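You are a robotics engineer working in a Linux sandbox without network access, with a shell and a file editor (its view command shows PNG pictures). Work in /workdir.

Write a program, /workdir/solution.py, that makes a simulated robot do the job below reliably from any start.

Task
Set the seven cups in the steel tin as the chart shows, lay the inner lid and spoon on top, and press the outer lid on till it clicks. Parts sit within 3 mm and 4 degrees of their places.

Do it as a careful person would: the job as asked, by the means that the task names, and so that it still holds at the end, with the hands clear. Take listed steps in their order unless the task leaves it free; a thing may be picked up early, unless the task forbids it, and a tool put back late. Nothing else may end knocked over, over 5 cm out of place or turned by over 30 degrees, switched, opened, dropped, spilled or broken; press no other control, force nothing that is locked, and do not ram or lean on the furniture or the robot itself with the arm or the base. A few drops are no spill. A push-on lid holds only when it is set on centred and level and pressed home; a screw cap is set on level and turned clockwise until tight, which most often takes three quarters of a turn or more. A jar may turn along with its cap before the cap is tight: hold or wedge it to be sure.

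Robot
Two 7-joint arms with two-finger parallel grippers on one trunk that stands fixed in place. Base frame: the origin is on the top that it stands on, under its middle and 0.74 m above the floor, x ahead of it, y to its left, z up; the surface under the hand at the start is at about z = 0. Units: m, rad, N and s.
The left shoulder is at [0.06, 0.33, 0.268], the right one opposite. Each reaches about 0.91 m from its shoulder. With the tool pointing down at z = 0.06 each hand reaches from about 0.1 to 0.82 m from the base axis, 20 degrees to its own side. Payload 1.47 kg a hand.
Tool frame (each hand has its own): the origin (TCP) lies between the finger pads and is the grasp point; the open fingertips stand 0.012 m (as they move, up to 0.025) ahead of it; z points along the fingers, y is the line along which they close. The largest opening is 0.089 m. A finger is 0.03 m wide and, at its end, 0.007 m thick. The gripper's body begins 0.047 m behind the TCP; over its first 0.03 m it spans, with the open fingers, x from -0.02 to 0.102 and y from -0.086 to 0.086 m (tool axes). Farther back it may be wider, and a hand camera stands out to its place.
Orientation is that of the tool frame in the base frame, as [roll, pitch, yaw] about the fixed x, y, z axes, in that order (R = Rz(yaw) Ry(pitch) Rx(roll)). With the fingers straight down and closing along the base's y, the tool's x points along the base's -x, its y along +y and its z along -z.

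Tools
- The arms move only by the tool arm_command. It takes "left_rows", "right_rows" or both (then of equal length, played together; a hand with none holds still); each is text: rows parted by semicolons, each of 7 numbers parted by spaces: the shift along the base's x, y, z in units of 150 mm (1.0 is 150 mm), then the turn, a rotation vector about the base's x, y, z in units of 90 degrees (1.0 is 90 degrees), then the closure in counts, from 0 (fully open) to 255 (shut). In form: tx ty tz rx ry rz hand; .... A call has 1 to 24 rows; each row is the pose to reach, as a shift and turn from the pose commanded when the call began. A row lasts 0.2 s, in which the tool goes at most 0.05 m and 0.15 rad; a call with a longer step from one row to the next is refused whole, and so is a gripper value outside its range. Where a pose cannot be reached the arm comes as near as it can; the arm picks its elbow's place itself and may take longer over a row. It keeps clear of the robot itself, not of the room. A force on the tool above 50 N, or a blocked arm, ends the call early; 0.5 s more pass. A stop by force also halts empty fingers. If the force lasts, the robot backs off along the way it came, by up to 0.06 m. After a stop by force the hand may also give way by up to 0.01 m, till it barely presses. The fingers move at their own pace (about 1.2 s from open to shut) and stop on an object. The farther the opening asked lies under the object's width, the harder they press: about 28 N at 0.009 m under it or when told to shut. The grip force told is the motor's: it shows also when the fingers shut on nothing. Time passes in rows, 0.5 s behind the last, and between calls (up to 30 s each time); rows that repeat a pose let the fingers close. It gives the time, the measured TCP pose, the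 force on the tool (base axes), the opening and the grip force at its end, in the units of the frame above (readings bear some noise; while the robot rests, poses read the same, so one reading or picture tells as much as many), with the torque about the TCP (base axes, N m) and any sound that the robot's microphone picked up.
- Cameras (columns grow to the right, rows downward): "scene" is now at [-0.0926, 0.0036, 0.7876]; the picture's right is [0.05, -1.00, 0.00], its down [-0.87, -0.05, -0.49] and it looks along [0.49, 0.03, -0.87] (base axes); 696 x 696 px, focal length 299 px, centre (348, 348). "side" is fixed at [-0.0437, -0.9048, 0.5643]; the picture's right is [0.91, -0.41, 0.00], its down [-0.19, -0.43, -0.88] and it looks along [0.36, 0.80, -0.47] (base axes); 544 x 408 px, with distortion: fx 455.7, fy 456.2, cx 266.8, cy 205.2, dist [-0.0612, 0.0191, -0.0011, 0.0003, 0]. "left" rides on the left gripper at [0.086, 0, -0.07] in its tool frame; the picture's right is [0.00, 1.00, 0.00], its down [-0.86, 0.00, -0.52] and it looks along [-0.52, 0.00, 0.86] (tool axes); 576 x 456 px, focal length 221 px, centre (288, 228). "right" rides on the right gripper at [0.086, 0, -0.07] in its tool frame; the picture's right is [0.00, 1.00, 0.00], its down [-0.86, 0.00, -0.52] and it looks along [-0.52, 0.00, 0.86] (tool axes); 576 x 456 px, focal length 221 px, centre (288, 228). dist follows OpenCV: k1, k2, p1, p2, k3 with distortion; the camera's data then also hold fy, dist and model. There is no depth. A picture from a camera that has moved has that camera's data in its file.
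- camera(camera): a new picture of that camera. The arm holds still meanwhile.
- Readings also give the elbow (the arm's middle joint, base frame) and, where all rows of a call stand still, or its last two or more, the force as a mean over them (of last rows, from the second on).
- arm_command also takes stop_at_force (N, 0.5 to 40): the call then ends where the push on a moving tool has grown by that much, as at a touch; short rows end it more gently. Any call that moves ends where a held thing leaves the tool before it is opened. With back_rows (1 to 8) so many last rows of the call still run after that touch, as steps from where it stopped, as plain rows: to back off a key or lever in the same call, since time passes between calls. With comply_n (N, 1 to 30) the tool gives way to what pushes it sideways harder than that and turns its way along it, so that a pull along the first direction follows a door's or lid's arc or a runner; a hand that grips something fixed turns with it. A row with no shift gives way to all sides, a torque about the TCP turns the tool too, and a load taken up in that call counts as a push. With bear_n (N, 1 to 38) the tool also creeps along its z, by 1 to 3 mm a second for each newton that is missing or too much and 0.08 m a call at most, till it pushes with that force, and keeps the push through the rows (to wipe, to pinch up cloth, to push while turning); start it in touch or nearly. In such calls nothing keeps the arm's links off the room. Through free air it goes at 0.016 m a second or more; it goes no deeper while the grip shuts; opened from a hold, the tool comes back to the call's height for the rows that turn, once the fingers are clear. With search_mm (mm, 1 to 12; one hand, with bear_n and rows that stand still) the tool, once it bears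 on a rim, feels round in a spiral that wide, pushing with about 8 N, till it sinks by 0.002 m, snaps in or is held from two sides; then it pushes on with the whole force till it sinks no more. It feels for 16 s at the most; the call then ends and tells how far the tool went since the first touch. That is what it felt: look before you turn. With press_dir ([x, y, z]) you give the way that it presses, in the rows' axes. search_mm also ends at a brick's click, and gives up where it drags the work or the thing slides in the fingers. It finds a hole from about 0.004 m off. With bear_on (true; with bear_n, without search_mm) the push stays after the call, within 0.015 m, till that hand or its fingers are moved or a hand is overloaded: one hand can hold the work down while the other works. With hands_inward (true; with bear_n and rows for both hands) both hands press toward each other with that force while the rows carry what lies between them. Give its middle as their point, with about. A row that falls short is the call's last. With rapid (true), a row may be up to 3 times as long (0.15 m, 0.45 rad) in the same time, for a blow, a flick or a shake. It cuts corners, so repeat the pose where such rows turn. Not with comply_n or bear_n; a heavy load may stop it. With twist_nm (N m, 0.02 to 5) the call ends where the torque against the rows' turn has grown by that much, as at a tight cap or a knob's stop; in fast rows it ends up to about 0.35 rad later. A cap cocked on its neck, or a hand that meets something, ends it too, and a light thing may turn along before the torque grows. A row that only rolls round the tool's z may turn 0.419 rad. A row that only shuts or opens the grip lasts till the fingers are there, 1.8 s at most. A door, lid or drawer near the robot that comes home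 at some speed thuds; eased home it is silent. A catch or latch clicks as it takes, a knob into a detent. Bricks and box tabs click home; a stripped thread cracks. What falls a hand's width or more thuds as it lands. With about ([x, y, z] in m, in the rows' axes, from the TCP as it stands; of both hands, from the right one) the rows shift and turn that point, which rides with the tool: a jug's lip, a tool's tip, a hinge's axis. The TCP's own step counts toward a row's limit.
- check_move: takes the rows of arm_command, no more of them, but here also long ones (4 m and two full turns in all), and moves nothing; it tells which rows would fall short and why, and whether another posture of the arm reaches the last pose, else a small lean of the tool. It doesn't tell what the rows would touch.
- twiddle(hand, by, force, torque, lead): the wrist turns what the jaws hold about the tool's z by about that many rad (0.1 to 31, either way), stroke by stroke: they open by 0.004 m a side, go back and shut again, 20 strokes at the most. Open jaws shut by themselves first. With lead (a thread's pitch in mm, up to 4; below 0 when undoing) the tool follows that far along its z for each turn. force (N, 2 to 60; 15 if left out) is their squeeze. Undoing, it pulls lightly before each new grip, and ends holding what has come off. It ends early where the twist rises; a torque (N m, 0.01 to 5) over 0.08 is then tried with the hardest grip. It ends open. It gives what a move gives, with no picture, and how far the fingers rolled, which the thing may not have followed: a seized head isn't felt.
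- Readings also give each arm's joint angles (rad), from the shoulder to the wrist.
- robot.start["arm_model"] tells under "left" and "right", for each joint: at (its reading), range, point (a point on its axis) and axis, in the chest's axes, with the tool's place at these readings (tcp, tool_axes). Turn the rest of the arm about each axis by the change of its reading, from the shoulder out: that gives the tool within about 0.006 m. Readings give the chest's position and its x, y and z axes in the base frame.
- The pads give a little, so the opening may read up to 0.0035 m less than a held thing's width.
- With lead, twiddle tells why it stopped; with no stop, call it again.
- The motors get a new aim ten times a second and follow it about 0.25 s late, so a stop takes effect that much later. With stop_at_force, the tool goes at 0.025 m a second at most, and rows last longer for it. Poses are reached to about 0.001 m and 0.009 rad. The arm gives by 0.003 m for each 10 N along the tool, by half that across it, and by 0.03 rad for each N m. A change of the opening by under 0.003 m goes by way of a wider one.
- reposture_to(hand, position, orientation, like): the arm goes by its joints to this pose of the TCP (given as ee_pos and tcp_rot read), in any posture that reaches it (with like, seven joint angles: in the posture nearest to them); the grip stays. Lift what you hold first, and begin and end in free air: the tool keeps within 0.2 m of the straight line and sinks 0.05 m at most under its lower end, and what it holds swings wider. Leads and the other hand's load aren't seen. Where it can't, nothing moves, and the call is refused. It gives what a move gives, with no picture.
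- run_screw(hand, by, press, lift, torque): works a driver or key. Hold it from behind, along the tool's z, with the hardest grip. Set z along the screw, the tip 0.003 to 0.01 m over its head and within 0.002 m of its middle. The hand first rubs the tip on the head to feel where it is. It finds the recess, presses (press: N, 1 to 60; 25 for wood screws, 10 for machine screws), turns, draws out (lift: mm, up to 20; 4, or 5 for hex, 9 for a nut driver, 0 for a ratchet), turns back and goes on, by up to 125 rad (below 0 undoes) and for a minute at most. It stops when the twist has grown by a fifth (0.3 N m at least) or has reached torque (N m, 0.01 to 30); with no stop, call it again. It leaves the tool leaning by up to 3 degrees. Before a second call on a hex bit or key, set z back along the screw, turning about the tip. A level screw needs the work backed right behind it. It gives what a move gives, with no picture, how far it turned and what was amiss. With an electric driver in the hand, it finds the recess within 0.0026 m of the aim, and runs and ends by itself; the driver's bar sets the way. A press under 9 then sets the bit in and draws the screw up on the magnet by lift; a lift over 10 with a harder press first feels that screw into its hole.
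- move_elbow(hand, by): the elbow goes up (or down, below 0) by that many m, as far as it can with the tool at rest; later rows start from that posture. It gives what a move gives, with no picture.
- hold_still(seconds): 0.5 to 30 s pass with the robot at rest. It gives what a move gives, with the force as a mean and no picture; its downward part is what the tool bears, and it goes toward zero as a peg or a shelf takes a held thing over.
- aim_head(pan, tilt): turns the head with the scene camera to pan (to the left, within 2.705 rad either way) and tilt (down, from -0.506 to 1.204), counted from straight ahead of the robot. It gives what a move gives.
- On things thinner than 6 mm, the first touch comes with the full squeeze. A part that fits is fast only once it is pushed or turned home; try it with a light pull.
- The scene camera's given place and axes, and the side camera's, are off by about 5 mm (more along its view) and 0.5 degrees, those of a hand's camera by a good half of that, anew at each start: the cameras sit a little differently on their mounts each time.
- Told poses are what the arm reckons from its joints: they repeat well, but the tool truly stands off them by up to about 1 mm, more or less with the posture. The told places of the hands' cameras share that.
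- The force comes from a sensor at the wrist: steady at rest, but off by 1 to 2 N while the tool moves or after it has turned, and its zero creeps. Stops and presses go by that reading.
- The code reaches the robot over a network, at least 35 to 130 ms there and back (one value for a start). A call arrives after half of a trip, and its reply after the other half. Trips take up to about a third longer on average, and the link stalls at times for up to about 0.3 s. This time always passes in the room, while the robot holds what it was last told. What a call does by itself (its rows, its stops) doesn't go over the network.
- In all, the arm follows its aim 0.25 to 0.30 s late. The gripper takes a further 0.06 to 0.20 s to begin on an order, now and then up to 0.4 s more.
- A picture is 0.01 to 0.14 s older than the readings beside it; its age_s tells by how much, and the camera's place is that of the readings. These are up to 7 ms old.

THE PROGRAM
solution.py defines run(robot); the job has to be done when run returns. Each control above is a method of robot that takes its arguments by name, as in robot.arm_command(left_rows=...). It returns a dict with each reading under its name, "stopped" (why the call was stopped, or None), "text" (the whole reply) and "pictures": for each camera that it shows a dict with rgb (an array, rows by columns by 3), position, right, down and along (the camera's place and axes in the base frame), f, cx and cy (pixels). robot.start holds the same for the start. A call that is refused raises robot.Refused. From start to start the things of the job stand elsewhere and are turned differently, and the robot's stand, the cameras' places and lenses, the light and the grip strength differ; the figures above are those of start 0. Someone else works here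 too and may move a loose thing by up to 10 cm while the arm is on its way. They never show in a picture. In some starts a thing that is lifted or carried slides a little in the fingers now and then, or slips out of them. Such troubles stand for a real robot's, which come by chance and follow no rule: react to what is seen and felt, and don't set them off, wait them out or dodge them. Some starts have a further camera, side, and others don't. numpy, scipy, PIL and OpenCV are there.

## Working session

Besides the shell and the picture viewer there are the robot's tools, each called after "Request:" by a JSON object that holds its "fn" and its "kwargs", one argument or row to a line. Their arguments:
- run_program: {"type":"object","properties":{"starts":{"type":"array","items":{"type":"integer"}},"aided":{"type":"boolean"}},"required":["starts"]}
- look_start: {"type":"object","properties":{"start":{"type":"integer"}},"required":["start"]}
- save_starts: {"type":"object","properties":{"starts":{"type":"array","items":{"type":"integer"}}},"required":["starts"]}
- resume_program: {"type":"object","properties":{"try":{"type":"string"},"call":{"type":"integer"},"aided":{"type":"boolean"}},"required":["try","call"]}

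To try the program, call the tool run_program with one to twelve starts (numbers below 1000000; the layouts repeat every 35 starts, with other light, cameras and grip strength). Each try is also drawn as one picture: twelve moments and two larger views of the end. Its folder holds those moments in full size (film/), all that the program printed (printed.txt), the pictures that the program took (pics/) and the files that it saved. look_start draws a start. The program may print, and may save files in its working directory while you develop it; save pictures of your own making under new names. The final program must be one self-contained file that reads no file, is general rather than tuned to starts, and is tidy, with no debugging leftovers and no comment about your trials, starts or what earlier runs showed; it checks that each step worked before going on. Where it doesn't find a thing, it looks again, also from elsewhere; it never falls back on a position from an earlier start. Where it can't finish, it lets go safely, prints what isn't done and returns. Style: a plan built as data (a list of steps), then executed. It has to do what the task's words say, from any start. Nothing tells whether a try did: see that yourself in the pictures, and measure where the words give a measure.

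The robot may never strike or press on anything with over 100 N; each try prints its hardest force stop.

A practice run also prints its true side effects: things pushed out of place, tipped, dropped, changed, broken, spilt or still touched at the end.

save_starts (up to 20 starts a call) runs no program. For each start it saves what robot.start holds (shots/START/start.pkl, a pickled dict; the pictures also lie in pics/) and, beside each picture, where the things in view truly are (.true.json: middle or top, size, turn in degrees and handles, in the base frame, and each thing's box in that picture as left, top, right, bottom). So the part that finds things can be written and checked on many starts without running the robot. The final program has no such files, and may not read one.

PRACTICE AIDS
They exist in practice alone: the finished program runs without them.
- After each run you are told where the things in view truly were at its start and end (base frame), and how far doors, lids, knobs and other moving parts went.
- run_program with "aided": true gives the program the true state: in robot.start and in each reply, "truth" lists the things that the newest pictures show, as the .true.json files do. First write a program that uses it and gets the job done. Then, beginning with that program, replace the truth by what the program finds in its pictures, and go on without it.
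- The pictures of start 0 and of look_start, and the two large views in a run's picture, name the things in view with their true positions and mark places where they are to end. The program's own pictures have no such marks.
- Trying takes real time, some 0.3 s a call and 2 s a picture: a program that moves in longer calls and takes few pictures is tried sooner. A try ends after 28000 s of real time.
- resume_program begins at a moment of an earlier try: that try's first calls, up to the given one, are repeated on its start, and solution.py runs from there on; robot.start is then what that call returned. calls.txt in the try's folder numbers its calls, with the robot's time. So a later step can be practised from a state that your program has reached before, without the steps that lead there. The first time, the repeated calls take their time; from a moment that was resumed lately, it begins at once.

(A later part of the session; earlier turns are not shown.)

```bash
           load=J.load and (J.load.part,J.load.hold),where=inspect.stack()[2].function,packed=list(J.packed),up=J.up,mount=self.mounts[camera],feet=dict(J.table.feet))
    r['pictures'][camera]['jpg']=cv2.imencode('.jpg',r['pictures'][camera].pop('rgb'),[1,97,cv2.IMWRITE_JPEG_SAMPLING_FACTOR,cv2.IMWRITE_JPEG_SAMPLING_FACTOR_444])[1]
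    pickle.dump(r,open(f"shot_{_n[0]:03d}.pkl",'wb')); _n[0]+=1
    v.T={NAMES[t['name']]:t for t in r['truth'] if t['name'] in NAMES}
    for p,t in v.T.items():
        f=_foot(t)
        if not(J.load and J.load.part==p) and p in _last and (np.linalg.norm(f-_last[p])>.004 or t['tilt']>2): print('MOVED',p,_last[p]*1000,f*1000,t['tilt'])
        _last[p]=f
    if J.load: _last.pop(J.load.part,None)
    return v
Rig.view=_v
_fr=find_rim; _rim=[None]
def find_rim(*a): _rim[0]=_fr(*a); return _rim[0]
_fs=fit_spoon
def fit_spoon(*a,**k): r=_fs(*a,**k); _rim[0]=Rim(None,0,r[2],None); return r
_fm=fit_mount
def fit_mount(views,rims): r=_fm(views,rims); print('mount',r[0]*1000,round(r[2],2),[round(float(x.share),2) for x in rims]); return r
_measure=Scout.measure
def _m(self,view,part):
    try: _measure(self,view,part)
    finally: print('  measure',part,'share',_rim[0] and round(float(_rim[0].share),2),'err',(self.table.feet[part]-_foot(view.T[part]))*1000 if part in view.T and part in self.table.feet else None)
Scout.measure=_m
_held=Job.held
def _h(self,view,height=None):
    g=self.load.grasp.copy(); r=None; p=self.load.part
    try: r=_held(self,view,height); return r
    finally:
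        d=(self.load.grasp-g)*1000
        print('  held',p,'share',round(float(_rim[0].share),2),'change',d,'SLID' if height is None and np.linalg.norm(d)>2 else '','err',((r[0]-_foot(view.T[p]))*1000,view.T[p]['tilt']) if p in view.T and r else None)
Job.held=_h
_choose=Job.choose
def _c(self,step):
    m=_choose(self,step); print('move',step.part,m.hand,'cost',round(m.cost,1),'lean',m.picks[0][1][4],'RELAY' if m.then else ''); return m
Job.choose=_c
_feel=Rig.feel
def _f(self,hand,goal):
    t=_feel(self,hand,goal)
    if t: print('  touch at',round((self.pose(hand)[2]-goal[2])*1000-8,1),str(self.state['stopped'])[:50])
    return t
Rig.feel=_f
_ip=Job.in_place
def _p(self,step):
    ok=_ip(self,step); f=self.table.feet[step.part]
    if f[2]>0: print('result',step.part,'OK' if ok else 'OFF',(f-self.place_of(step))[:2]*1000,'true',((_last[step.part]-_last['tin']-self.place_of(step)+self.table.feet['tin'])[:2]*1000) if step.part in _last and 'tin' in _last else None)
    return ok
Job.in_place=_p
_cf=Rig.can_follow
def _can(self,hand,path,then=None):
    ok=_cf(self,hand,path,then)
    if not ok: print('      no',hand,to_polar(hand,path[-1])*100)
    return ok
Rig.can_follow=_can
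_sv=Scout.survey
def _s(self):
    try: _sv(self)
    finally: print('survey',self.chart,round(np.degrees(self.up),1),{p:round(float(np.linalg.norm(f-_last[p]))*1000) for p,f in self.table.feet.items() if p in _last},set(SHAPES)-set(self.table.feet))
Scout.survey=_s
_run=run
def run(robot):
    t=time.time()
    try: _run(robot)
    except Exception: print(traceback.format_exc()[-1500:]); builtins.print('EXC')
    print('real',round(time.time()-t))
E
python - <<'E'
s=open('data.py').read()
s=s.replace("        r['T']={}\n","        if 'jpg' in r['pic']: r['pic']['rgb']=cv2.imdecode(r['pic']['jpg'],1)\n        r['T']={}\n").replace("import glob,","import cv2,glob,")
open('data.py','w').write(s)
E
df -h /workdir | tail -1; cat plan_test.py
```

```text
/dev/vda        252G  3.3G   78G   4% /
import sys; sys.path.insert(0,'/workdir/dev'); sys.path.insert(0,'/workdir')
from truth import *
from solution import *
import solution as S, time
class R:
    Refused=Exception
for i in map(int,sys.argv[1:]) if sys.argv[1:] else range(35):
    r=R(); r.start=dict(start(i)); T=truth(i); r.start['truth']=list(T.values())
    j=Job(r); 
    if 'spice chart' not in T: r.start['truth'].append(dict(name='spice chart',centre=[.61,T['leaflet']['centre'][1]-.4,0],size=[.27,.193],yaw=-90))
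    j.find_stands({'truth':[]})
    for t in T.values():
        n=NAMES.get(t['name'])
        if n: j.table.feet[n]=S._foot(t)
        if n=='spoon': j.table.spoon_yaw=np.radians(t['yaw'])
    j.work_with=lambda h: setattr(j,'hand',h); j.reachable=lambda h,holds: not j.work_with(h)
    out=f'{i:2d} '; t0=time.time()
    for st in make_plan(*j.chart):
        for k in range(3):
            try: m=j.choose(st); pick,put,spot=m.picks[0][1],m.puts[0][1],m.spot
            except Setback as e: out+=f' {st.part}:FAIL'; break
            g=j.table.clearance(j.hand,pick,SHAPES[st.part].width+SLACK,[st.part])
            out+=f" {st.part[:4]}:{j.hand[0]}"+(f"{pick[4]:+.2f}" if pick[4] else '')+(f'({g*1000:.0f})' if g<.012 else '')+('>' if spot is not None else '')
            if spot is None: j.table.feet[st.part]=j.place_of(st); j.packed.append(st.part); break
            j.table.feet[st.part]=spot
            if st.part=='spoon': j.table.spoon_yaw+=put[3]-pick[3]
        if st.part=='spoon': j.table.spoon_yaw=j.up-np.pi/2
    print(out,f'{time.time()-t0:.1f}s')
```

```bash
cd /workdir/dev; wc -l src/*.py debug.py; cat src/1_head.py src/2_geom.py
```

```text
   95 src/1_head.py
  226 src/2_geom.py
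  345 src/3_vision.py
  110 src/4_rig.py
  165 src/5_scout.py
  360 src/6_job.py
   83 debug.py
 1384 total
"""Pack the spice tin: seven cups as the chart shows, inner lid, spoon, outer lid.

Lengths are in metres and angles in radians, in the base frame. A pose of a hand
is (x, y, z, yaw, lean): yaw is the direction in which its camera sticks out, and
a positive lean tips the wrist that way, so that the fingers always close level.
"""
from collections import Counter
from contextlib import suppress
from dataclasses import dataclass
from itertools import islice, product

import cv2
import numpy as np
from scipy.ndimage import gaussian_filter1d, maximum_filter, maximum_filter1d, median_filter
from scipy.optimize import least_squares, linear_sum_assignment
from scipy.spatial import Delaunay
from scipy.spatial.transform import Rotation


# ---------------------------------------------------------------- the kit

@dataclass(frozen=True)
class Shape:
    radius: float         # of the whole outline
    edge: float           # radius of the circle by which a camera finds it
    rim: float            # height of that circle above the part's foot
    top: float            # height of the whole part
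    width: float = 0.0    # between the fingers
    hold: float = 0.0     # height of the TCP above the foot while it is held


CUP = Shape(radius=0.0285, edge=0.0284, rim=0.0355, top=0.036, width=0.057, hold=0.038)
SPICES = ("turmeric", "chili", "coriander", "mustard", "cardamom", "cumin", "salt")
SHAPES = {
    "tin": Shape(radius=0.0925, edge=0.0915, rim=0.0623, top=0.063),
    "inner lid": Shape(radius=0.0875, edge=0.0878, rim=0.0056, top=0.019, width=0.0215, hold=0.0323),
    "outer lid": Shape(radius=0.097, edge=0.0935, rim=0.0126, top=0.035, width=0.030, hold=0.0394),
    "spoon": Shape(radius=0.0135, edge=0.0135, rim=0.013, top=0.013, width=0.027, hold=0.028),
    **dict.fromkeys(SPICES, CUP),
}
BRIM_HOLD = 0.0496      # a cup that goes in next to others is held by its brim
SPOON_LENGTH = 0.0585   # from the middle of the bowl to the end of the handle
RING = 0.0595           # from the middle of the tin to the middle of an outer cup
BOARD_LEAN = np.radians(30)


@dataclass
class Step:
    part: str
    offset: tuple         # its place from the tin's middle: up and left on the chart
    height: float         # of its foot in that place
    hold: float


@dataclass
class Load:
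    """A part in the fingers."""
    part: str
    hold: float           # height of the TCP above its foot
    grasp: np.ndarray = None    # its foot in the tool frame
    turn: float = 0.0     # from the hand's yaw to the spoon's handle


@dataclass
class Stand:
    """Something that stands at the back: a board, a carton or the wall."""
    foot: np.ndarray      # middle of its front edge on the table
    back: float           # direction from the front to the back
    length: float
    height: float
    lean: float = 0.0


@dataclass
class Move:
    """A way to carry a part. picks and puts list (cost, pose), the best first."""
    hand: str
    hold: float
    picks: list
    puts: list
    spot: np.ndarray = None     # a stop on the table, where the part cannot go straight to its place
    then: "Move" = None         # the move that goes on from there

    @property
    def cost(self):
        return sum(ways[0][0] for ways in (self.picks, self.puts) if ways) + (self.then.cost + 1 if self.then else 0)


class Setback(Exception):
    """A step has not worked as it should."""


class Blocked(Setback):
    """The arm could not go where it was meant to."""


# ---------------------------------------------------------------- arm geometry

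BASES = {"left": np.array([0.06, 0.33]), "right": np.array([0.06, -0.33])}
OTHER = {"left": "right", "right": "left"}
SHOULDER_Z, UPPER_ARM, FOREARM, WRIST_OFFSET, HAND = 0.268, 0.2977, 0.3512, 0.076, 0.247
WIDE_OPEN = 0.0888
HOVER_Z = 0.14          # of an empty hand on its way
CARRY_Z = 0.075         # of a held part's foot on its way


def wrap(angle):
    return (angle + np.pi) % (2 * np.pi) - np.pi


def unit(angle):
    return np.stack([np.cos(angle), np.sin(angle)], -1)


def lifted(xy, z):
    return np.insert(xy, 2, z, axis=-1)


def tool_axes(poses):
    yaw, lean = poses[..., 3], poses[..., 4]
    c, s, cl, sl = np.cos(yaw), np.sin(yaw), np.cos(lean), np.sin(lean)
    rows = [[c * cl, s, -c * sl], [s * cl, -c, -s * sl], [-sl, 0 * c, -cl]]
    return np.stack([np.stack(row, -1) for row in rows], -2)


def at_height(poses, z):
    result = poses.copy()
    result[..., 2] = z
    return result


def to_polar(hand, poses):
    """(reach, bearing, z, roll, lean) about the arm's own base."""
    x, y = np.moveaxis(poses[..., :2] - BASES[hand], -1, 0)
    bearing = np.arctan2(y, x)
    roll = wrap(poses[..., 3] - bearing)
    return np.stack([np.hypot(x, y), bearing, poses[..., 2], roll, poses[..., 4]], -1)


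def from_polar(hand, polar):
    reach, bearing, z, roll, lean = np.moveaxis(np.asarray(polar, float), -1, 0)
    x, y = np.moveaxis(BASES[hand] + reach[..., None] * unit(bearing), -1, 0)
    return np.stack([x, y, z, bearing + roll, lean], -1)


def line(start, goal, pace):
    """Poses on the straight way to the goal, pace apart at most."""
    change = np.r_[goal[:3] - start[:3], wrap(goal[3:] - start[3:])]
    rows = max(np.linalg.norm(change[:3]) / pace, np.linalg.norm(change[3:]) / 0.1)
    return start + change * np.linspace(0, 1, int(rows) + 2)[1:, None]


def sweep(hand, stations):
    """Poses on the way round the arm's base through these polar stations."""
    legs = []
    for a, b in zip(stations, stations[1:]):
        d = b - a
        rows = max(np.linalg.norm([d[0], d[1] * max(a[0], b[0]), d[2]]) / 0.035,
                   np.hypot(d[1] + d[3], d[4]) / 0.125)
        legs.append(a + d * np.linspace(0, 1, int(rows) + 2)[1:, None])
    return from_polar(hand, np.vstack(legs))


def wrist_place(hand, poses):
    """Reach, bearing and height of the wrist from the shoulder."""
    wrist = poses[..., :3] - HAND * tool_axes(poses)[..., 2] - np.r_[BASES[hand], SHOULDER_Z]
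    x, y, z = np.moveaxis(wrist, -1, 0)
    return np.hypot(x, y), np.arctan2(y, x), z


def in_reach(hand, poses):
    reach, _, z = wrist_place(hand, poses)
    return (reach > 0.222) & (np.hypot(reach - WRIST_OFFSET, z) < 0.637)


def arm_angles(hand, poses):
    """Bearing, upper arm's lean and elbow's bend, with the elbow straight up."""
    reach, bearing, z = wrist_place(hand, poses)
    span = np.clip(np.hypot(reach - WRIST_OFFSET, z), 0.06, 0.648)
    at_shoulder = np.arccos((UPPER_ARM**2 + span**2 - FOREARM**2) / (2 * UPPER_ARM * span))
    bend = np.arccos((span**2 - UPPER_ARM**2 - FOREARM**2) / (2 * UPPER_ARM * FOREARM))
    return bearing, np.arctan2(reach - WRIST_OFFSET, z) - at_shoulder, bend


def easy_posture(hand, pose):
    """Joint angles without any twist in the arm, for an upright hand."""
    bearing, lean, bend = arm_angles(hand, pose)
    shoulder, elbow = lean - 0.177, bend + 0.4
    sign = -1 if hand == "left" else 1
    return np.array([sign * bearing, shoulder, 0, elbow, 0, np.pi - shoulder - elbow,
                     sign * wrap(bearing - pose[3])])


def hand_balls(opening):
    """Balls (x, y, z, radius) in the tool frame that cover the hand and the wrist."""
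    half = opening / 2
    balls = [(0.092, 0, -0.08, 0.024), (0.06, 0, -0.105, 0.012), (-0.045, 0, -0.1, 0.028),
             (0, 0, -0.17, 0.045), (0, 0, -0.24, 0.055)]
    for side in (-1, 1):
        balls += [(x, side * (half + 0.0035), z, 0.005)
                  for x, z in product((-0.011, 0, 0.011), (0.017, 0.003))]
        balls += [(0, side * (half + out), z, radius) for out, z, radius in (
            (0.008, 0.002, 0.007), (0.008, -0.02, 0.013), (0.022, -0.036, 0.012), (0.035, -0.055, 0.013))]
        balls += [(0, side * 0.028, -0.075, 0.032), (0, side * 0.02, -0.12, 0.04)]
    return np.array(balls)


def hand_at(poses, opening):
    """Middles and radii of those balls for a hand at these poses."""
    balls = hand_balls(opening)
    return poses[..., None, :3] + balls[:, :3] @ np.swapaxes(tool_axes(poses), -1, -2), balls[:, 3]


def grip_poses(part, foot, hold, yaws, lean):
    """Poses that hold an upright part; a leaning hand turns about the ends of its pads."""
    poses = np.array([(*foot, yaw, lean) for yaw in yaws])
    poses[:, 2] += hold - 0.018 + (0 if part in SPICES else 0.014 * abs(np.sin(lean)))
    poses[:, :3] -= 0.018 * tool_axes(poses)[..., 2]
    return poses


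def room_for(part):
    return SPOON_LENGTH if part == "spoon" else SHAPES[part].radius


class Table:
    """What is known to stand on the table, and how near a hand comes to it."""

    def __init__(self):
        self.feet = {}          # part -> middle of its foot (the spoon's: of its bowl)
        self.doubts = {}        # part -> how far off that may be
        self.spoon_yaw = 0.0    # from the bowl to the handle
        self.stands = []

    def put(self, part, foot, doubt, yaw=None):
        self.feet[part], self.doubts[part] = foot, doubt
        if part == "spoon" and yaw is not None:
            self.spoon_yaw = yaw

    def taken(self, part, foot):
        """Whether another part is known to stand where this one would."""
        return any(np.linalg.norm((foot - there)[:2]) < 0.6 * (SHAPES[part].radius + SHAPES[other].radius)
                   for other, there in self.feet.items() if other != part)

    def drums(self, but):
        """(x, y, inner radius, outer radius, top) of everything that is round."""
        drums = [(0, 0, -1, 0.058, 0.13), (-0.09, 0, -1, 0.06, 0.9)]
        for base in BASES.values():
            drums += [(*base, -1, 0.064, 0.02), (*base, -1, 0.052, 0.33), (*base - (0.075, 0), -1, 0.03, 0.05)]
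        for part, (x, y, z) in self.feet.items():
            shape = SHAPES[part]
            if part in but:
                continue
            drums.append((x, y, shape.radius - 0.002 if part == "tin" else -1, shape.radius, z + shape.rim))
            if part == "spoon":
                drums += [(*((x, y) + along * unit(self.spoon_yaw)), -1, 0.009, z + shape.top)
                          for along in (0.02, 0.035, 0.05)]
            elif shape.top > shape.rim:
                drums.append((x, y, -1, shape.width / 2, z + shape.top))
        return drums

    def distance(self, points, but=()):
        xy, z = points[..., :2], points[..., 2]
        least = np.full(z.shape, np.inf)
        for x, y, inner, outer, top in self.drums(but):
            radius = np.hypot(xy[..., 0] - x, xy[..., 1] - y)
            least = np.minimum(least, np.maximum(np.maximum(radius - outer, inner - radius), z - top))
        for stand in self.stands:
            behind = (xy - stand.foot) @ unit(stand.back)
            beside = np.abs((xy - stand.foot) @ unit(stand.back + np.pi / 2)) - stand.length / 2
            before = z * np.sin(stand.lean) - behind * np.cos(stand.lean)
            least = np.minimum(least, np.maximum(np.maximum(before, beside), z - stand.height))
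        return least

    def clearance(self, hand, poses, opening, but=(), load=None):
        """For each pose, the least gap round the hand, the elbow and a load."""
        points, radii = hand_at(poses, opening)
        gap = (self.distance(points, but) - radii).min(-1)
        bearing, lean, _ = arm_angles(hand, poses)
        elbow = np.concatenate([BASES[hand] + UPPER_ARM * np.sin(lean)[..., None] * unit(bearing),
                                SHOULDER_Z + UPPER_ARM * np.cos(lean)[..., None]], -1)
        gap = np.minimum(gap, self.distance(elbow, but) - 0.075)
        if load:
            ring = lifted(room_for(load.part) * unit(np.arange(16) * np.pi / 8), -load.hold)
            gap = np.minimum(gap, self.distance(poses[..., None, :3] + ring, but).min(-1))
        return gap

    def clear_paths(self, hand, start, goal, opening, load=None):
        """Paths that keep off everything, the shortest first."""
        def gaps(poses):
            return self.clearance(hand, poses, opening, [load.part] if load else [], load)

        def detour(via):
            (reach, _), bearing, lift = via
            place = BASES[hand] + reach * unit(bearing)
            return np.linalg.norm(place - start[:2]) + np.linalg.norm(place - goal[:2]) + 3 * lift

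        a, b = to_polar(hand, start), to_polar(hand, goal)
        reaches = ((0.25, 0), (0.33, 0), (0.42, 0), a[[0, 4]], b[[0, 4]])
        ways = [[a, b]]
        for (reach, lean), bearing, lift in sorted(product(reaches, np.arange(-1.5, 1.6, 0.3), (0, 0.08)), key=detour):
            z = max(a[2], b[2]) + lift
            turning = [np.array([reach, bearing, z, end[3], lean]) for end in (a, b)]
            ways.append([a, at_height(a, z), *turning, at_height(b, z), b] if lift else [a, *turning, b])
        needed = min(0.009, gaps(np.array([start, goal])).min() - 0.003)
        for path in (sweep(hand, way) for way in ways):
            if in_reach(hand, path[2:]).all() and gaps(path).min() > needed:
                yield path

    def free_spots(self, part, near):
        """Places between the things on the table with room for the part, the nearest first."""
        known = np.array([foot[:2] for foot in self.feet.values()] + list(BASES.values()))
        grid = np.array(list(product(np.arange(0, 0.7, 0.025), np.arange(-0.7, 0.7, 0.025), [-0.05])))
        grid = grid[Delaunay(known).find_simplex(grid[:, :2]) >= 0]
        shunned = [((0, 0), 0.18), *((base, 0.24) for base in BASES.values())]
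        shunned += [(self.feet["tin"][:2], 0.1)] if "tin" in self.feet else []
        for middle, least in shunned:
            grid = grid[np.linalg.norm(grid[:, :2] - middle, axis=1) > least]
        spots = grid[self.distance(grid, [part]) > room_for(part) + 0.025] * [1, 1, 0]
        return sorted(spots, key=lambda spot: np.linalg.norm(spot[:2] - near[:2]))
```

```bash
cd /workdir/dev; cat src/3_vision.py
```

```text
# ---------------------------------------------------------------- seeing

GRID = 0.0025
TABLE = np.stack(np.meshgrid(np.arange(-0.3, 1.0, GRID), np.arange(-0.9, 0.9, GRID), indexing="ij"), -1)
RIM_WIDTH = 0.0015
MOUNT_SPREAD = np.repeat([0.003, 0.005], 3)
# Logarithms of a colour over the mat's: the mean, red less green, green less blue.
SPICE_TINTS = {"turmeric": (0.03, 0.72, 1.78), "chili": (-0.27, 1.54, 0.32), "coriander": (0.29, 0.53, 0.45),
               "mustard": (-0.69, 0.48, 0.03), "cardamom": (0.12, 0.21, 0.64), "cumin": (-0.12, 0.68, 0.34),
               "salt": (0.86, 0.37, 0.04)}
CHART_TINTS = {"turmeric": (0.13, 0.70, 1.32), "chili": (-0.18, 1.44, 0.18), "coriander": (0.49, 0.53, 0.42),
               "mustard": (-0.51, 0.53, 0.04), "cardamom": (0.23, 0.22, 0.68), "cumin": (-0.05, 0.70, 0.39),
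               "salt": (0.82, 0.39, 0.03)}


def disc(middle, inner, outer):
    """Points on a level ring."""
    return middle + lifted(np.linspace(inner, outer, 8)[:, None, None] * unit(np.arange(24) * np.pi / 12), 0)


class View:
    """A picture and its camera. The mount shifts and turns the camera in its own axes."""

    def __init__(self, picture, mount, robot_balls):
        self.picture = picture
        self.centre = np.array([picture["cx"], picture["cy"]]) - 0.5
        self.set_mount(mount)
        self.rgb = picture["rgb"].astype(np.float32)
        self.open = self.not_behind(*robot_balls)
        red, green, blue = np.moveaxis(cv2.GaussianBlur(self.rgb, (0, 0), 0.7), -1, 0)
        redness = 2 * red / (green + blue + 1)
        cool = (green > 28) & (blue > 0.75 * green) & (self.open > 0)
        usual = np.median(np.append(redness[cool & (redness < 0.8)], 0.65))
        self.mat = (cool & (redness < 1.28 * usual)).astype(np.float32)
        self.mat_colour = np.array(cv2.mean(self.rgb, self.mat.astype(np.uint8))[:3])

    def set_mount(self, mount):
        axes = np.array([self.picture[name] for name in ("right", "down", "along")]).T
        self.position = self.picture["position"] + axes @ mount[:3]
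        self.axes = axes @ Rotation.from_rotvec(mount[3:]).as_matrix()

    def rays(self, pixels):
        return lifted((pixels - self.centre) / self.picture["f"], 1) @ self.axes.T

    def points(self, pixels, z):
        """Where the rays through these pixels come to the height z."""
        rays = self.rays(pixels)
        return self.position + rays * (z - self.position[2]) / rays[..., 2:]

    def pixels(self, points):
        local = (points - self.position) @ self.axes
        return self.centre + self.picture["f"] * local[..., :2] / np.maximum(local[..., 2:], 1e-3)

    def pixel_size(self, point):
        return np.linalg.norm(point - self.position) / self.picture["f"]

    def doubt(self, point):
        """How far off a thing may be that is found there."""
        return 0.02 * np.linalg.norm(point - self.position)

    def not_behind(self, middles, radii):
        """1 at the pixels that look past these balls, and not too flatly at the table."""
        height, width = self.rgb.shape[:2]
        rays = self.rays(np.stack(np.meshgrid(np.arange(1.5, width, 4), np.arange(1.5, height, 4)), -1))
        rays /= np.linalg.norm(rays, axis=-1, keepdims=True)
        middles = middles - self.position
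        tangents = (middles**2).sum(1) - radii**2
        hidden = (rays @ middles[tangents > 0.001].T > np.sqrt(tangents[tangents > 0.001])).any(-1)
        free = (~hidden & (rays[..., 2] < -0.42)).astype(np.float32)
        return cv2.resize(free, (width, height), interpolation=cv2.INTER_NEAREST)

    def sample(self, image, points, outside=cv2.BORDER_CONSTANT):
        """The image at a table (rows by columns) of points."""
        pixels = np.clip(self.pixels(points), -9, 9999).astype(np.float32)
        return cv2.remap(image, pixels, None, cv2.INTER_LINEAR, borderMode=outside)

    def from_above(self, z):
        """Where on the table's grid the view is open, and where it shows mat, for things at the height z."""
        return np.moveaxis(self.sample(np.dstack([self.open, self.mat]), lifted(TABLE, z)), -1, 0)

    def tints(self, points):
        red, green, blue = np.moveaxis(np.log((self.sample(self.rgb, points) + 10) / (self.mat_colour + 10)), -1, 0)
        return np.stack([(red + green + blue) / 3, red - green, green - blue], -1)

    def shows_mat_at(self, middle, radius):
        return self.sample(self.mat, disc(middle, 0.002, radius)).mean() > 0.5


# -- finding the parts anywhere in a view

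@dataclass
class Sighting:
    part: str
    foot: np.ndarray
    score: float
    yaw: float = 0.0


def band_mean(image, inner, outer):
    n = int(outer / GRID) + 1
    radii = np.hypot(*np.mgrid[-n:n + 1, -n:n + 1]) * GRID
    band = ((radii >= inner) & (radii < outer)).astype(np.float32)
    return cv2.filter2D(image, -1, band / band.sum(), borderType=cv2.BORDER_CONSTANT)


def find_discs(view, shape):
    """(score, middle) of the round things of this shape that have mat around them."""
    seen, mat = view.from_above(shape.rim)
    score, r = 1, shape.edge
    for inner, outer, wanted in ((0, r - 0.008, seen - mat), (r - 0.008, r - 0.002, seen - mat),
                                 (r + 0.003, r + 0.008, mat)):
        share = band_mean(seen, inner, outer)
        score = score * band_mean(wanted, inner, outer) / np.maximum(share, 0.65)
    score = cv2.GaussianBlur(score, (0, 0), 0.7)
    peaks = (score > 0.6) & (score == maximum_filter(score, int(2 * r / GRID)))
    return [(value, lifted(xy, shape.rim)) for value, xy in zip(score[peaks], TABLE[peaks])]


def spice_misfit(tints, usual):
    """How far each tint is from each spice's usual one."""
    return np.linalg.norm((tints[..., None, :] - [usual[spice] for spice in SPICES]) * (0.5, 1, 1), axis=-1)


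def cup_spice(view, middle):
    """The spice whose colour shows there, or None."""
    misfits = spice_misfit(np.median(view.tints(disc(middle, 0.003, 0.015)), axis=(0, 1)), SPICE_TINTS)
    return SPICES[misfits.argmin()] if misfits.min() < 0.33 else None


def has_black_knob(view, middle):
    """Whether the disc that shows there is plain steel with the outer lid's knob on it."""
    lid = SHAPES["outer lid"]
    middle = view.points(view.pixels(middle), lid.rim)
    knob = view.tints(disc(lifted(middle[:2], lid.top), 0.002, 0.024))
    around = view.tints(disc(middle, 0.04, 0.075))
    return np.percentile(around[..., 2], 85) < 0.3 and np.percentile(knob[..., 0], 15) < np.median(around[..., 0]) - 0.42


def find_spoon(view, z):
    """Sightings of yellow things of the spoon's size that lie at the height z."""
    red, green, blue = np.moveaxis(view.sample(view.rgb * view.open[..., None], lifted(TABLE, z + 0.009)), -1, 0)
    brass = (red > 1.6 * blue + 5) & (green > 1.25 * blue) & (red > green)
    brass = cv2.morphologyEx(brass.astype(np.uint8), cv2.MORPH_CLOSE, np.ones((3, 3)))
    _, labels, stats, _ = cv2.connectedComponentsWithStats(brass)
    for label in np.flatnonzero(np.abs(stats[:, cv2.CC_STAT_AREA] * GRID**2 - 0.0011) < 0.0006):
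        xy = TABLE[labels == label]
        axis = np.linalg.svd(xy - xy.mean(0), full_matrices=False)[2][0]
        axis *= np.sign((((xy - xy.mean(0)) @ axis)**3).sum())
        along = (xy - xy.mean(0)) @ axis
        bowl = lifted(xy.mean(0) + axis * (along.min() + 0.012), z + 0.009)
        on_mat = view.sample(view.mat, disc(bowl, 0.02, 0.028)).mean() > 0.4
        yellow = np.median(view.tints(disc(bowl, 0.002, 0.009))[..., 2]) > 0.7
        if 0.057 < np.ptp(along) < 0.088 and yellow and (on_mat or z > 0):
            yield Sighting("spoon", lifted(bowl[:2], z), 1, np.arctan2(axis[1], axis[0]))


def find_parts(view):
    """Sightings of all the parts that stand on the mat, the surest first."""
    sightings = list(find_spoon(view, 0))
    sightings += [Sighting(cup_spice(view, middle), middle * (1, 1, 0), score) for score, middle in find_discs(view, CUP)]
    for part in ("tin", "inner lid", "outer lid"):
        sightings += [Sighting(part, middle * (1, 1, 0), score) for score, middle in find_discs(view, SHAPES[part])
                      if view.sample(view.open, disc(middle, 0, 0.015)).all()
                      and has_black_knob(view, middle) == (part == "outer lid")]
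    return sorted((sighting for sighting in sightings if sighting.part), key=lambda sighting: -sighting.score)


def find_in_tin(view, part, tin, z):
    """Sightings of a part that has come to lie in the tin with its foot at the height z."""
    if part == "spoon":
        return [spoon for spoon in find_spoon(view, z) if np.linalg.norm((spoon.foot - tin)[:2]) < 0.09]
    if part not in SPICES:
        return [Sighting(part, lifted(tin[:2], z), 1)]
    feet = lifted(TABLE[np.linalg.norm(TABLE - tin[:2], axis=-1) < 0.064], z)
    marks = disc(np.array([0, 0, CUP.rim]), 0.008, 0.024).reshape(-1, 3)
    misfits = spice_misfit(view.tints(feet[:, None] + marks), SPICE_TINTS)[..., SPICES.index(part)]
    return [Sighting(part, feet[np.minimum(misfits, 0.4).mean(1).argmin()], 1)]


# -- the back of the table

def bare_mat(views):
    """The places on the table at which any of the views looks steeply at the mat."""
    bare = np.zeros(TABLE.shape[:2], bool)
    for view in views:
        steep = np.linalg.norm(TABLE - view.position[:2], axis=-1) < 1.5 * view.position[2]
        bare |= steep & (view.from_above(0)[1] > 0.5)
    bare = cv2.morphologyEx(bare.astype(np.uint8), cv2.MORPH_OPEN, np.ones((3, 3)))
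    _, labels, stats, _ = cv2.connectedComponentsWithStats(bare)
    return TABLE[(bare > 0) & (stats[labels, cv2.CC_STAT_AREA] * GRID**2 > 0.01)]


def find_stands(views):
    """The direction to the table's back, and what stands where the mat is seen to end there."""
    bare = bare_mat(views)
    _, (length, width), angle = cv2.minAreaRect(np.float32(bare * 1000))
    up = wrap(2 * np.radians(angle) + np.pi * (length > width)) / 2
    axes = unit(np.array([up, up + np.pi / 2]))
    backs, lefts = axes @ bare.T
    wall, columns = np.percentile(backs, 99.8), np.arange(-1.4, 1.4, 0.005)
    ends = np.full(len(columns), -np.inf)
    np.maximum.at(ends, np.searchsorted(columns, lefts), backs)
    ends = median_filter(np.where(ends > wall - 0.28, ends, wall - 0.2), 27) - 0.01
    corners = cv2.approxPolyDP(np.float32(np.c_[ends, columns] * 1000), 6, False)[:, 0] / 1000 @ axes
    stands = [Stand(wall * axes[0], up, 5, 5)]
    for a, b in zip(corners, corners[1:]):
        back = np.arctan2(a[0] - b[0], b[1] - a[1])
        if np.cos(back - up) > 0.8:
            face = lifted(np.linspace(a, b, 15)[None] + 0.012 * unit(back), 0.025)
            tints = np.vstack([view.tints(face)[view.sample(view.open, face) > 0.99] for view in views])
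            brown = (tints[:, 1] > 0.45) & (tints[:, 2] > 0.27)
            lean = 0 if brown.sum() > 0.4 * len(brown) else BOARD_LEAN
            stands.append(Stand((a + b) / 2, back, np.linalg.norm(b - a) + (0.16 if lean else 0.02), 0.275, lean))
    return up, stands


def chart_readings(view, stand):
    """(misfit, spices) for each place along a leaning stand at which the chart might be."""
    left, slope = lifted(unit(stand.back + np.pi / 2), 0), lifted(np.sin(stand.lean) * unit(stand.back), np.cos(stand.lean))
    discs = np.vstack([(0, 0), 0.083 * unit(np.arange(6) * np.pi / 3)]) + (0.138, 0)
    marks = (discs[:, None] + 0.021 * unit(np.arange(16) * np.pi / 8)) @ np.array([slope, left])
    for along in np.arange(-stand.length / 2, stand.length / 2, 0.01):
        points = lifted(stand.foot, 0) + along * left + marks
        shown = view.sample(view.open, points).min(1) > 0.5
        if shown.sum() >= 6:
            misfits = np.ones((7, 7)) * 0.3
            misfits[shown] = np.median(spice_misfit(view.tints(points)[shown], CHART_TINTS), axis=1)
            rows, spices = linear_sum_assignment(misfits)
            yield np.sqrt((misfits[rows, spices]**2).mean()), [SPICES[k] for k in spices]


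def read_chart(views, stands):
    """The spices on the chart: the middle one, then the ring anticlockwise from the top; or None."""
    readings = [reading for view, stand in product(views, stands) if stand.lean
                for reading in chart_readings(view, stand)]
    misfit, spices = min(readings, default=(1, None))
    return spices if misfit < 0.2 else None


# -- measuring a part whose place is roughly known

@dataclass
class Rim:
    middle: np.ndarray
    radius: float
    share: float            # of the circle in view that shows as an edge
    pixels: np.ndarray


def rim_edges(view, middle, radii, angles, part):
    """How strongly each radius at each angle looks like the outer edge of a steel rim."""
    fan = unit(angles[:, None] + np.linspace(-0.025, 0.025, 5)).reshape(-1, 2)
    strip = view.sample(view.rgb, middle + lifted(radii[:, None, None] * fan, 0), cv2.BORDER_REPLICATE)
    strip = strip.reshape(len(radii), len(angles), -1, 3).mean(2)
    step = radii[1] - radii[0]
    per_pixel = view.pixel_size(middle) / step
    slope = gaussian_filter1d(strip, 0.6 * per_pixel, axis=0, order=1, mode="nearest") * per_pixel
    edges = np.clip(-slope[..., 0], 0, None)        # the red falls from the rim outward
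    if part in SPICES and part != "salt":           # the blue rises from the spice to the rim
        edges += np.clip(np.roll(slope[..., 2], round(RIM_WIDTH / step), axis=0), 0, None)
    if part == "outer lid":                         # its lip shows on the camera's side
        x, y, _ = view.position - middle
        edges[:, np.cos(angles - np.arctan2(y, x)) > 0.77] = 0
    return edges


def find_rim(view, part, guess, radius, reach, stretch):
    """The level circle within reach of the guess whose radius is off by stretch at most."""
    angles, step = np.linspace(0, 2 * np.pi, 96, endpoint=False), 0.00025
    rays, span = unit(angles), 1.5 * reach + stretch + 0.003
    radii = np.arange(max(radius - span, 0.004), radius + span, step)
    edges = rim_edges(view, guess, radii, angles, part)
    votes = maximum_filter1d(edges / (edges + 10), 3, axis=0)
    if part not in SPICES or part == "salt":        # the outermost of several edges has the mat beside it
        beside = (radii + 3 * view.pixel_size(guess))[:, None, None] * rays
        votes *= 0.4 + view.sample(view.mat, guess + lifted(beside, 0))
    shifts = np.array(list(product(np.arange(-reach, reach + 1e-6, 0.00075), repeat=2)))
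    sizes = radius + np.arange(-stretch, stretch + 1e-6, 0.0005)
    along = shifts @ rays.T
    ends = along + np.sqrt(np.clip(sizes[:, None, None]**2 - (shifts**2).sum(1)[:, None] + along**2, 0, None))
    rows = np.clip(((ends - radii[0]) / step).round().astype(int), 0, len(radii) - 1)
    size, shift = np.unravel_index(votes[rows, np.arange(len(rays))].sum(-1).argmax(), rows.shape[:2])
    circle = np.r_[guess[:2] + shifts[shift], sizes[size]]

    def errors(circle):
        return np.r_[np.linalg.norm(points - circle[:2], axis=1) - circle[2], 0.3 * (circle[2] - radius)] * 1000

    for window in (0.0016, 0.001):
        radii = circle[2] + np.arange(-40, 41) * 0.0001
        near = np.abs(radii - circle[2]) < window
        edges = rim_edges(view, lifted(circle[:2], guess[2]), radii, angles, part)[near]
        peaks = edges.argmax(0)
        good = (edges.max(0) > 4) & (peaks > 0) & (peaks < len(edges) - 1)
        points = circle[:2] + (radii[near][peaks, None] * rays)[good]
        circle = least_squares(errors, circle, loss="cauchy", f_scale=0.3, x_scale=0.001).x
    points = points[np.abs(errors(circle)[:-1]) < 0.6]
    middle = lifted(circle[:2], guess[2])
    in_view = view.sample(view.open, middle + lifted(circle[2] * rays[None], 0)).sum()
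    return Rim(middle, circle[2], len(points) / max(in_view, len(rays) / 2), view.pixels(lifted(points, guess[2])))


def spoon_outline(towards):
    """Points (along, across, z) on the spoon's outline and their outward normals, seen from that direction."""
    angles = np.array([a for a in np.arange(0.5, 5.9, 0.15) if np.cos(a - towards) < 0.2])
    outline = [(*0.0135 * unit(a), 0.013, *unit(a)) for a in angles]
    outline += [(x, side * (0.0028 + 0.05 * x), 0.0157 - 0.233 * x, 0, side)
                for x, side in product(np.arange(0.022, 0.058, 0.003), (-1, 1))]
    outline += [(SPOON_LENGTH, y, 0.002, 1, 0) for y in np.linspace(-0.004, 0.004, 8)]
    return np.array(outline)[:, :3], lifted(np.array(outline)[:, 3:], 0)


def fit_spoon(view, foot, yaw, height_known):
    """(foot, yaw, share of the outline that shows) of the spoon near this guess."""
    yellow = view.rgb @ np.float32([0.5, 0.5, -1])
    sight = (view.position - foot) / (view.position - foot)[2]
    points, normals = spoon_outline(np.arctan2(sight[1], sight[0]) - yaw)
    steps = np.arange(-3, 4)
    tries = np.array(list(product(steps, steps, steps, [0] if height_known else steps[1:-1])))
    for size in (0.003, 0.0015, 0.0008, 0.0004, 0.0002):
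        feet = foot + size * (lifted(tries[:, :2], 0) + 1.2 * tries[:, 3:] * sight)
        yaws = yaw + size * tries[:, 2] / 0.04
        turns = Rotation.from_euler("z", yaws[:, None]).as_matrix().swapaxes(1, 2)
        inside, outside = (view.sample(yellow, feet[:, None] + (points + side * max(size, 0.0009) * normals) @ turns)
                           for side in (-1, 1))
        votes = np.tanh((inside - outside) / 60)
        best = votes.sum(1).argmax()
        foot, yaw = feet[best], yaws[best]
    return foot, yaw, (votes[best] > 0.2).mean()


def fit_mount(views, rims):
    """The camera's mount that puts the tin's rim, seen from all round, on one circle; its middle; the misfit."""
    def errors(x):
        misses = [x[:6] / MOUNT_SPREAD]
        for view, rim in zip(views, rims):
            view.set_mount(x[:6])
            points = view.points(rim.pixels, rim.middle[2])[:, :2]
            misses.append((np.linalg.norm(points - x[6:], axis=1) - SHAPES["tin"].edge) / 0.0008)
        return np.concatenate(misses)

    start = np.r_[np.zeros(6), np.mean([rim.middle[:2] for rim in rims], 0)]
    x = least_squares(errors, start, loss="soft_l1", x_scale=0.001).x
    return x[:6], x[6:], np.abs(errors(x)).mean()
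```

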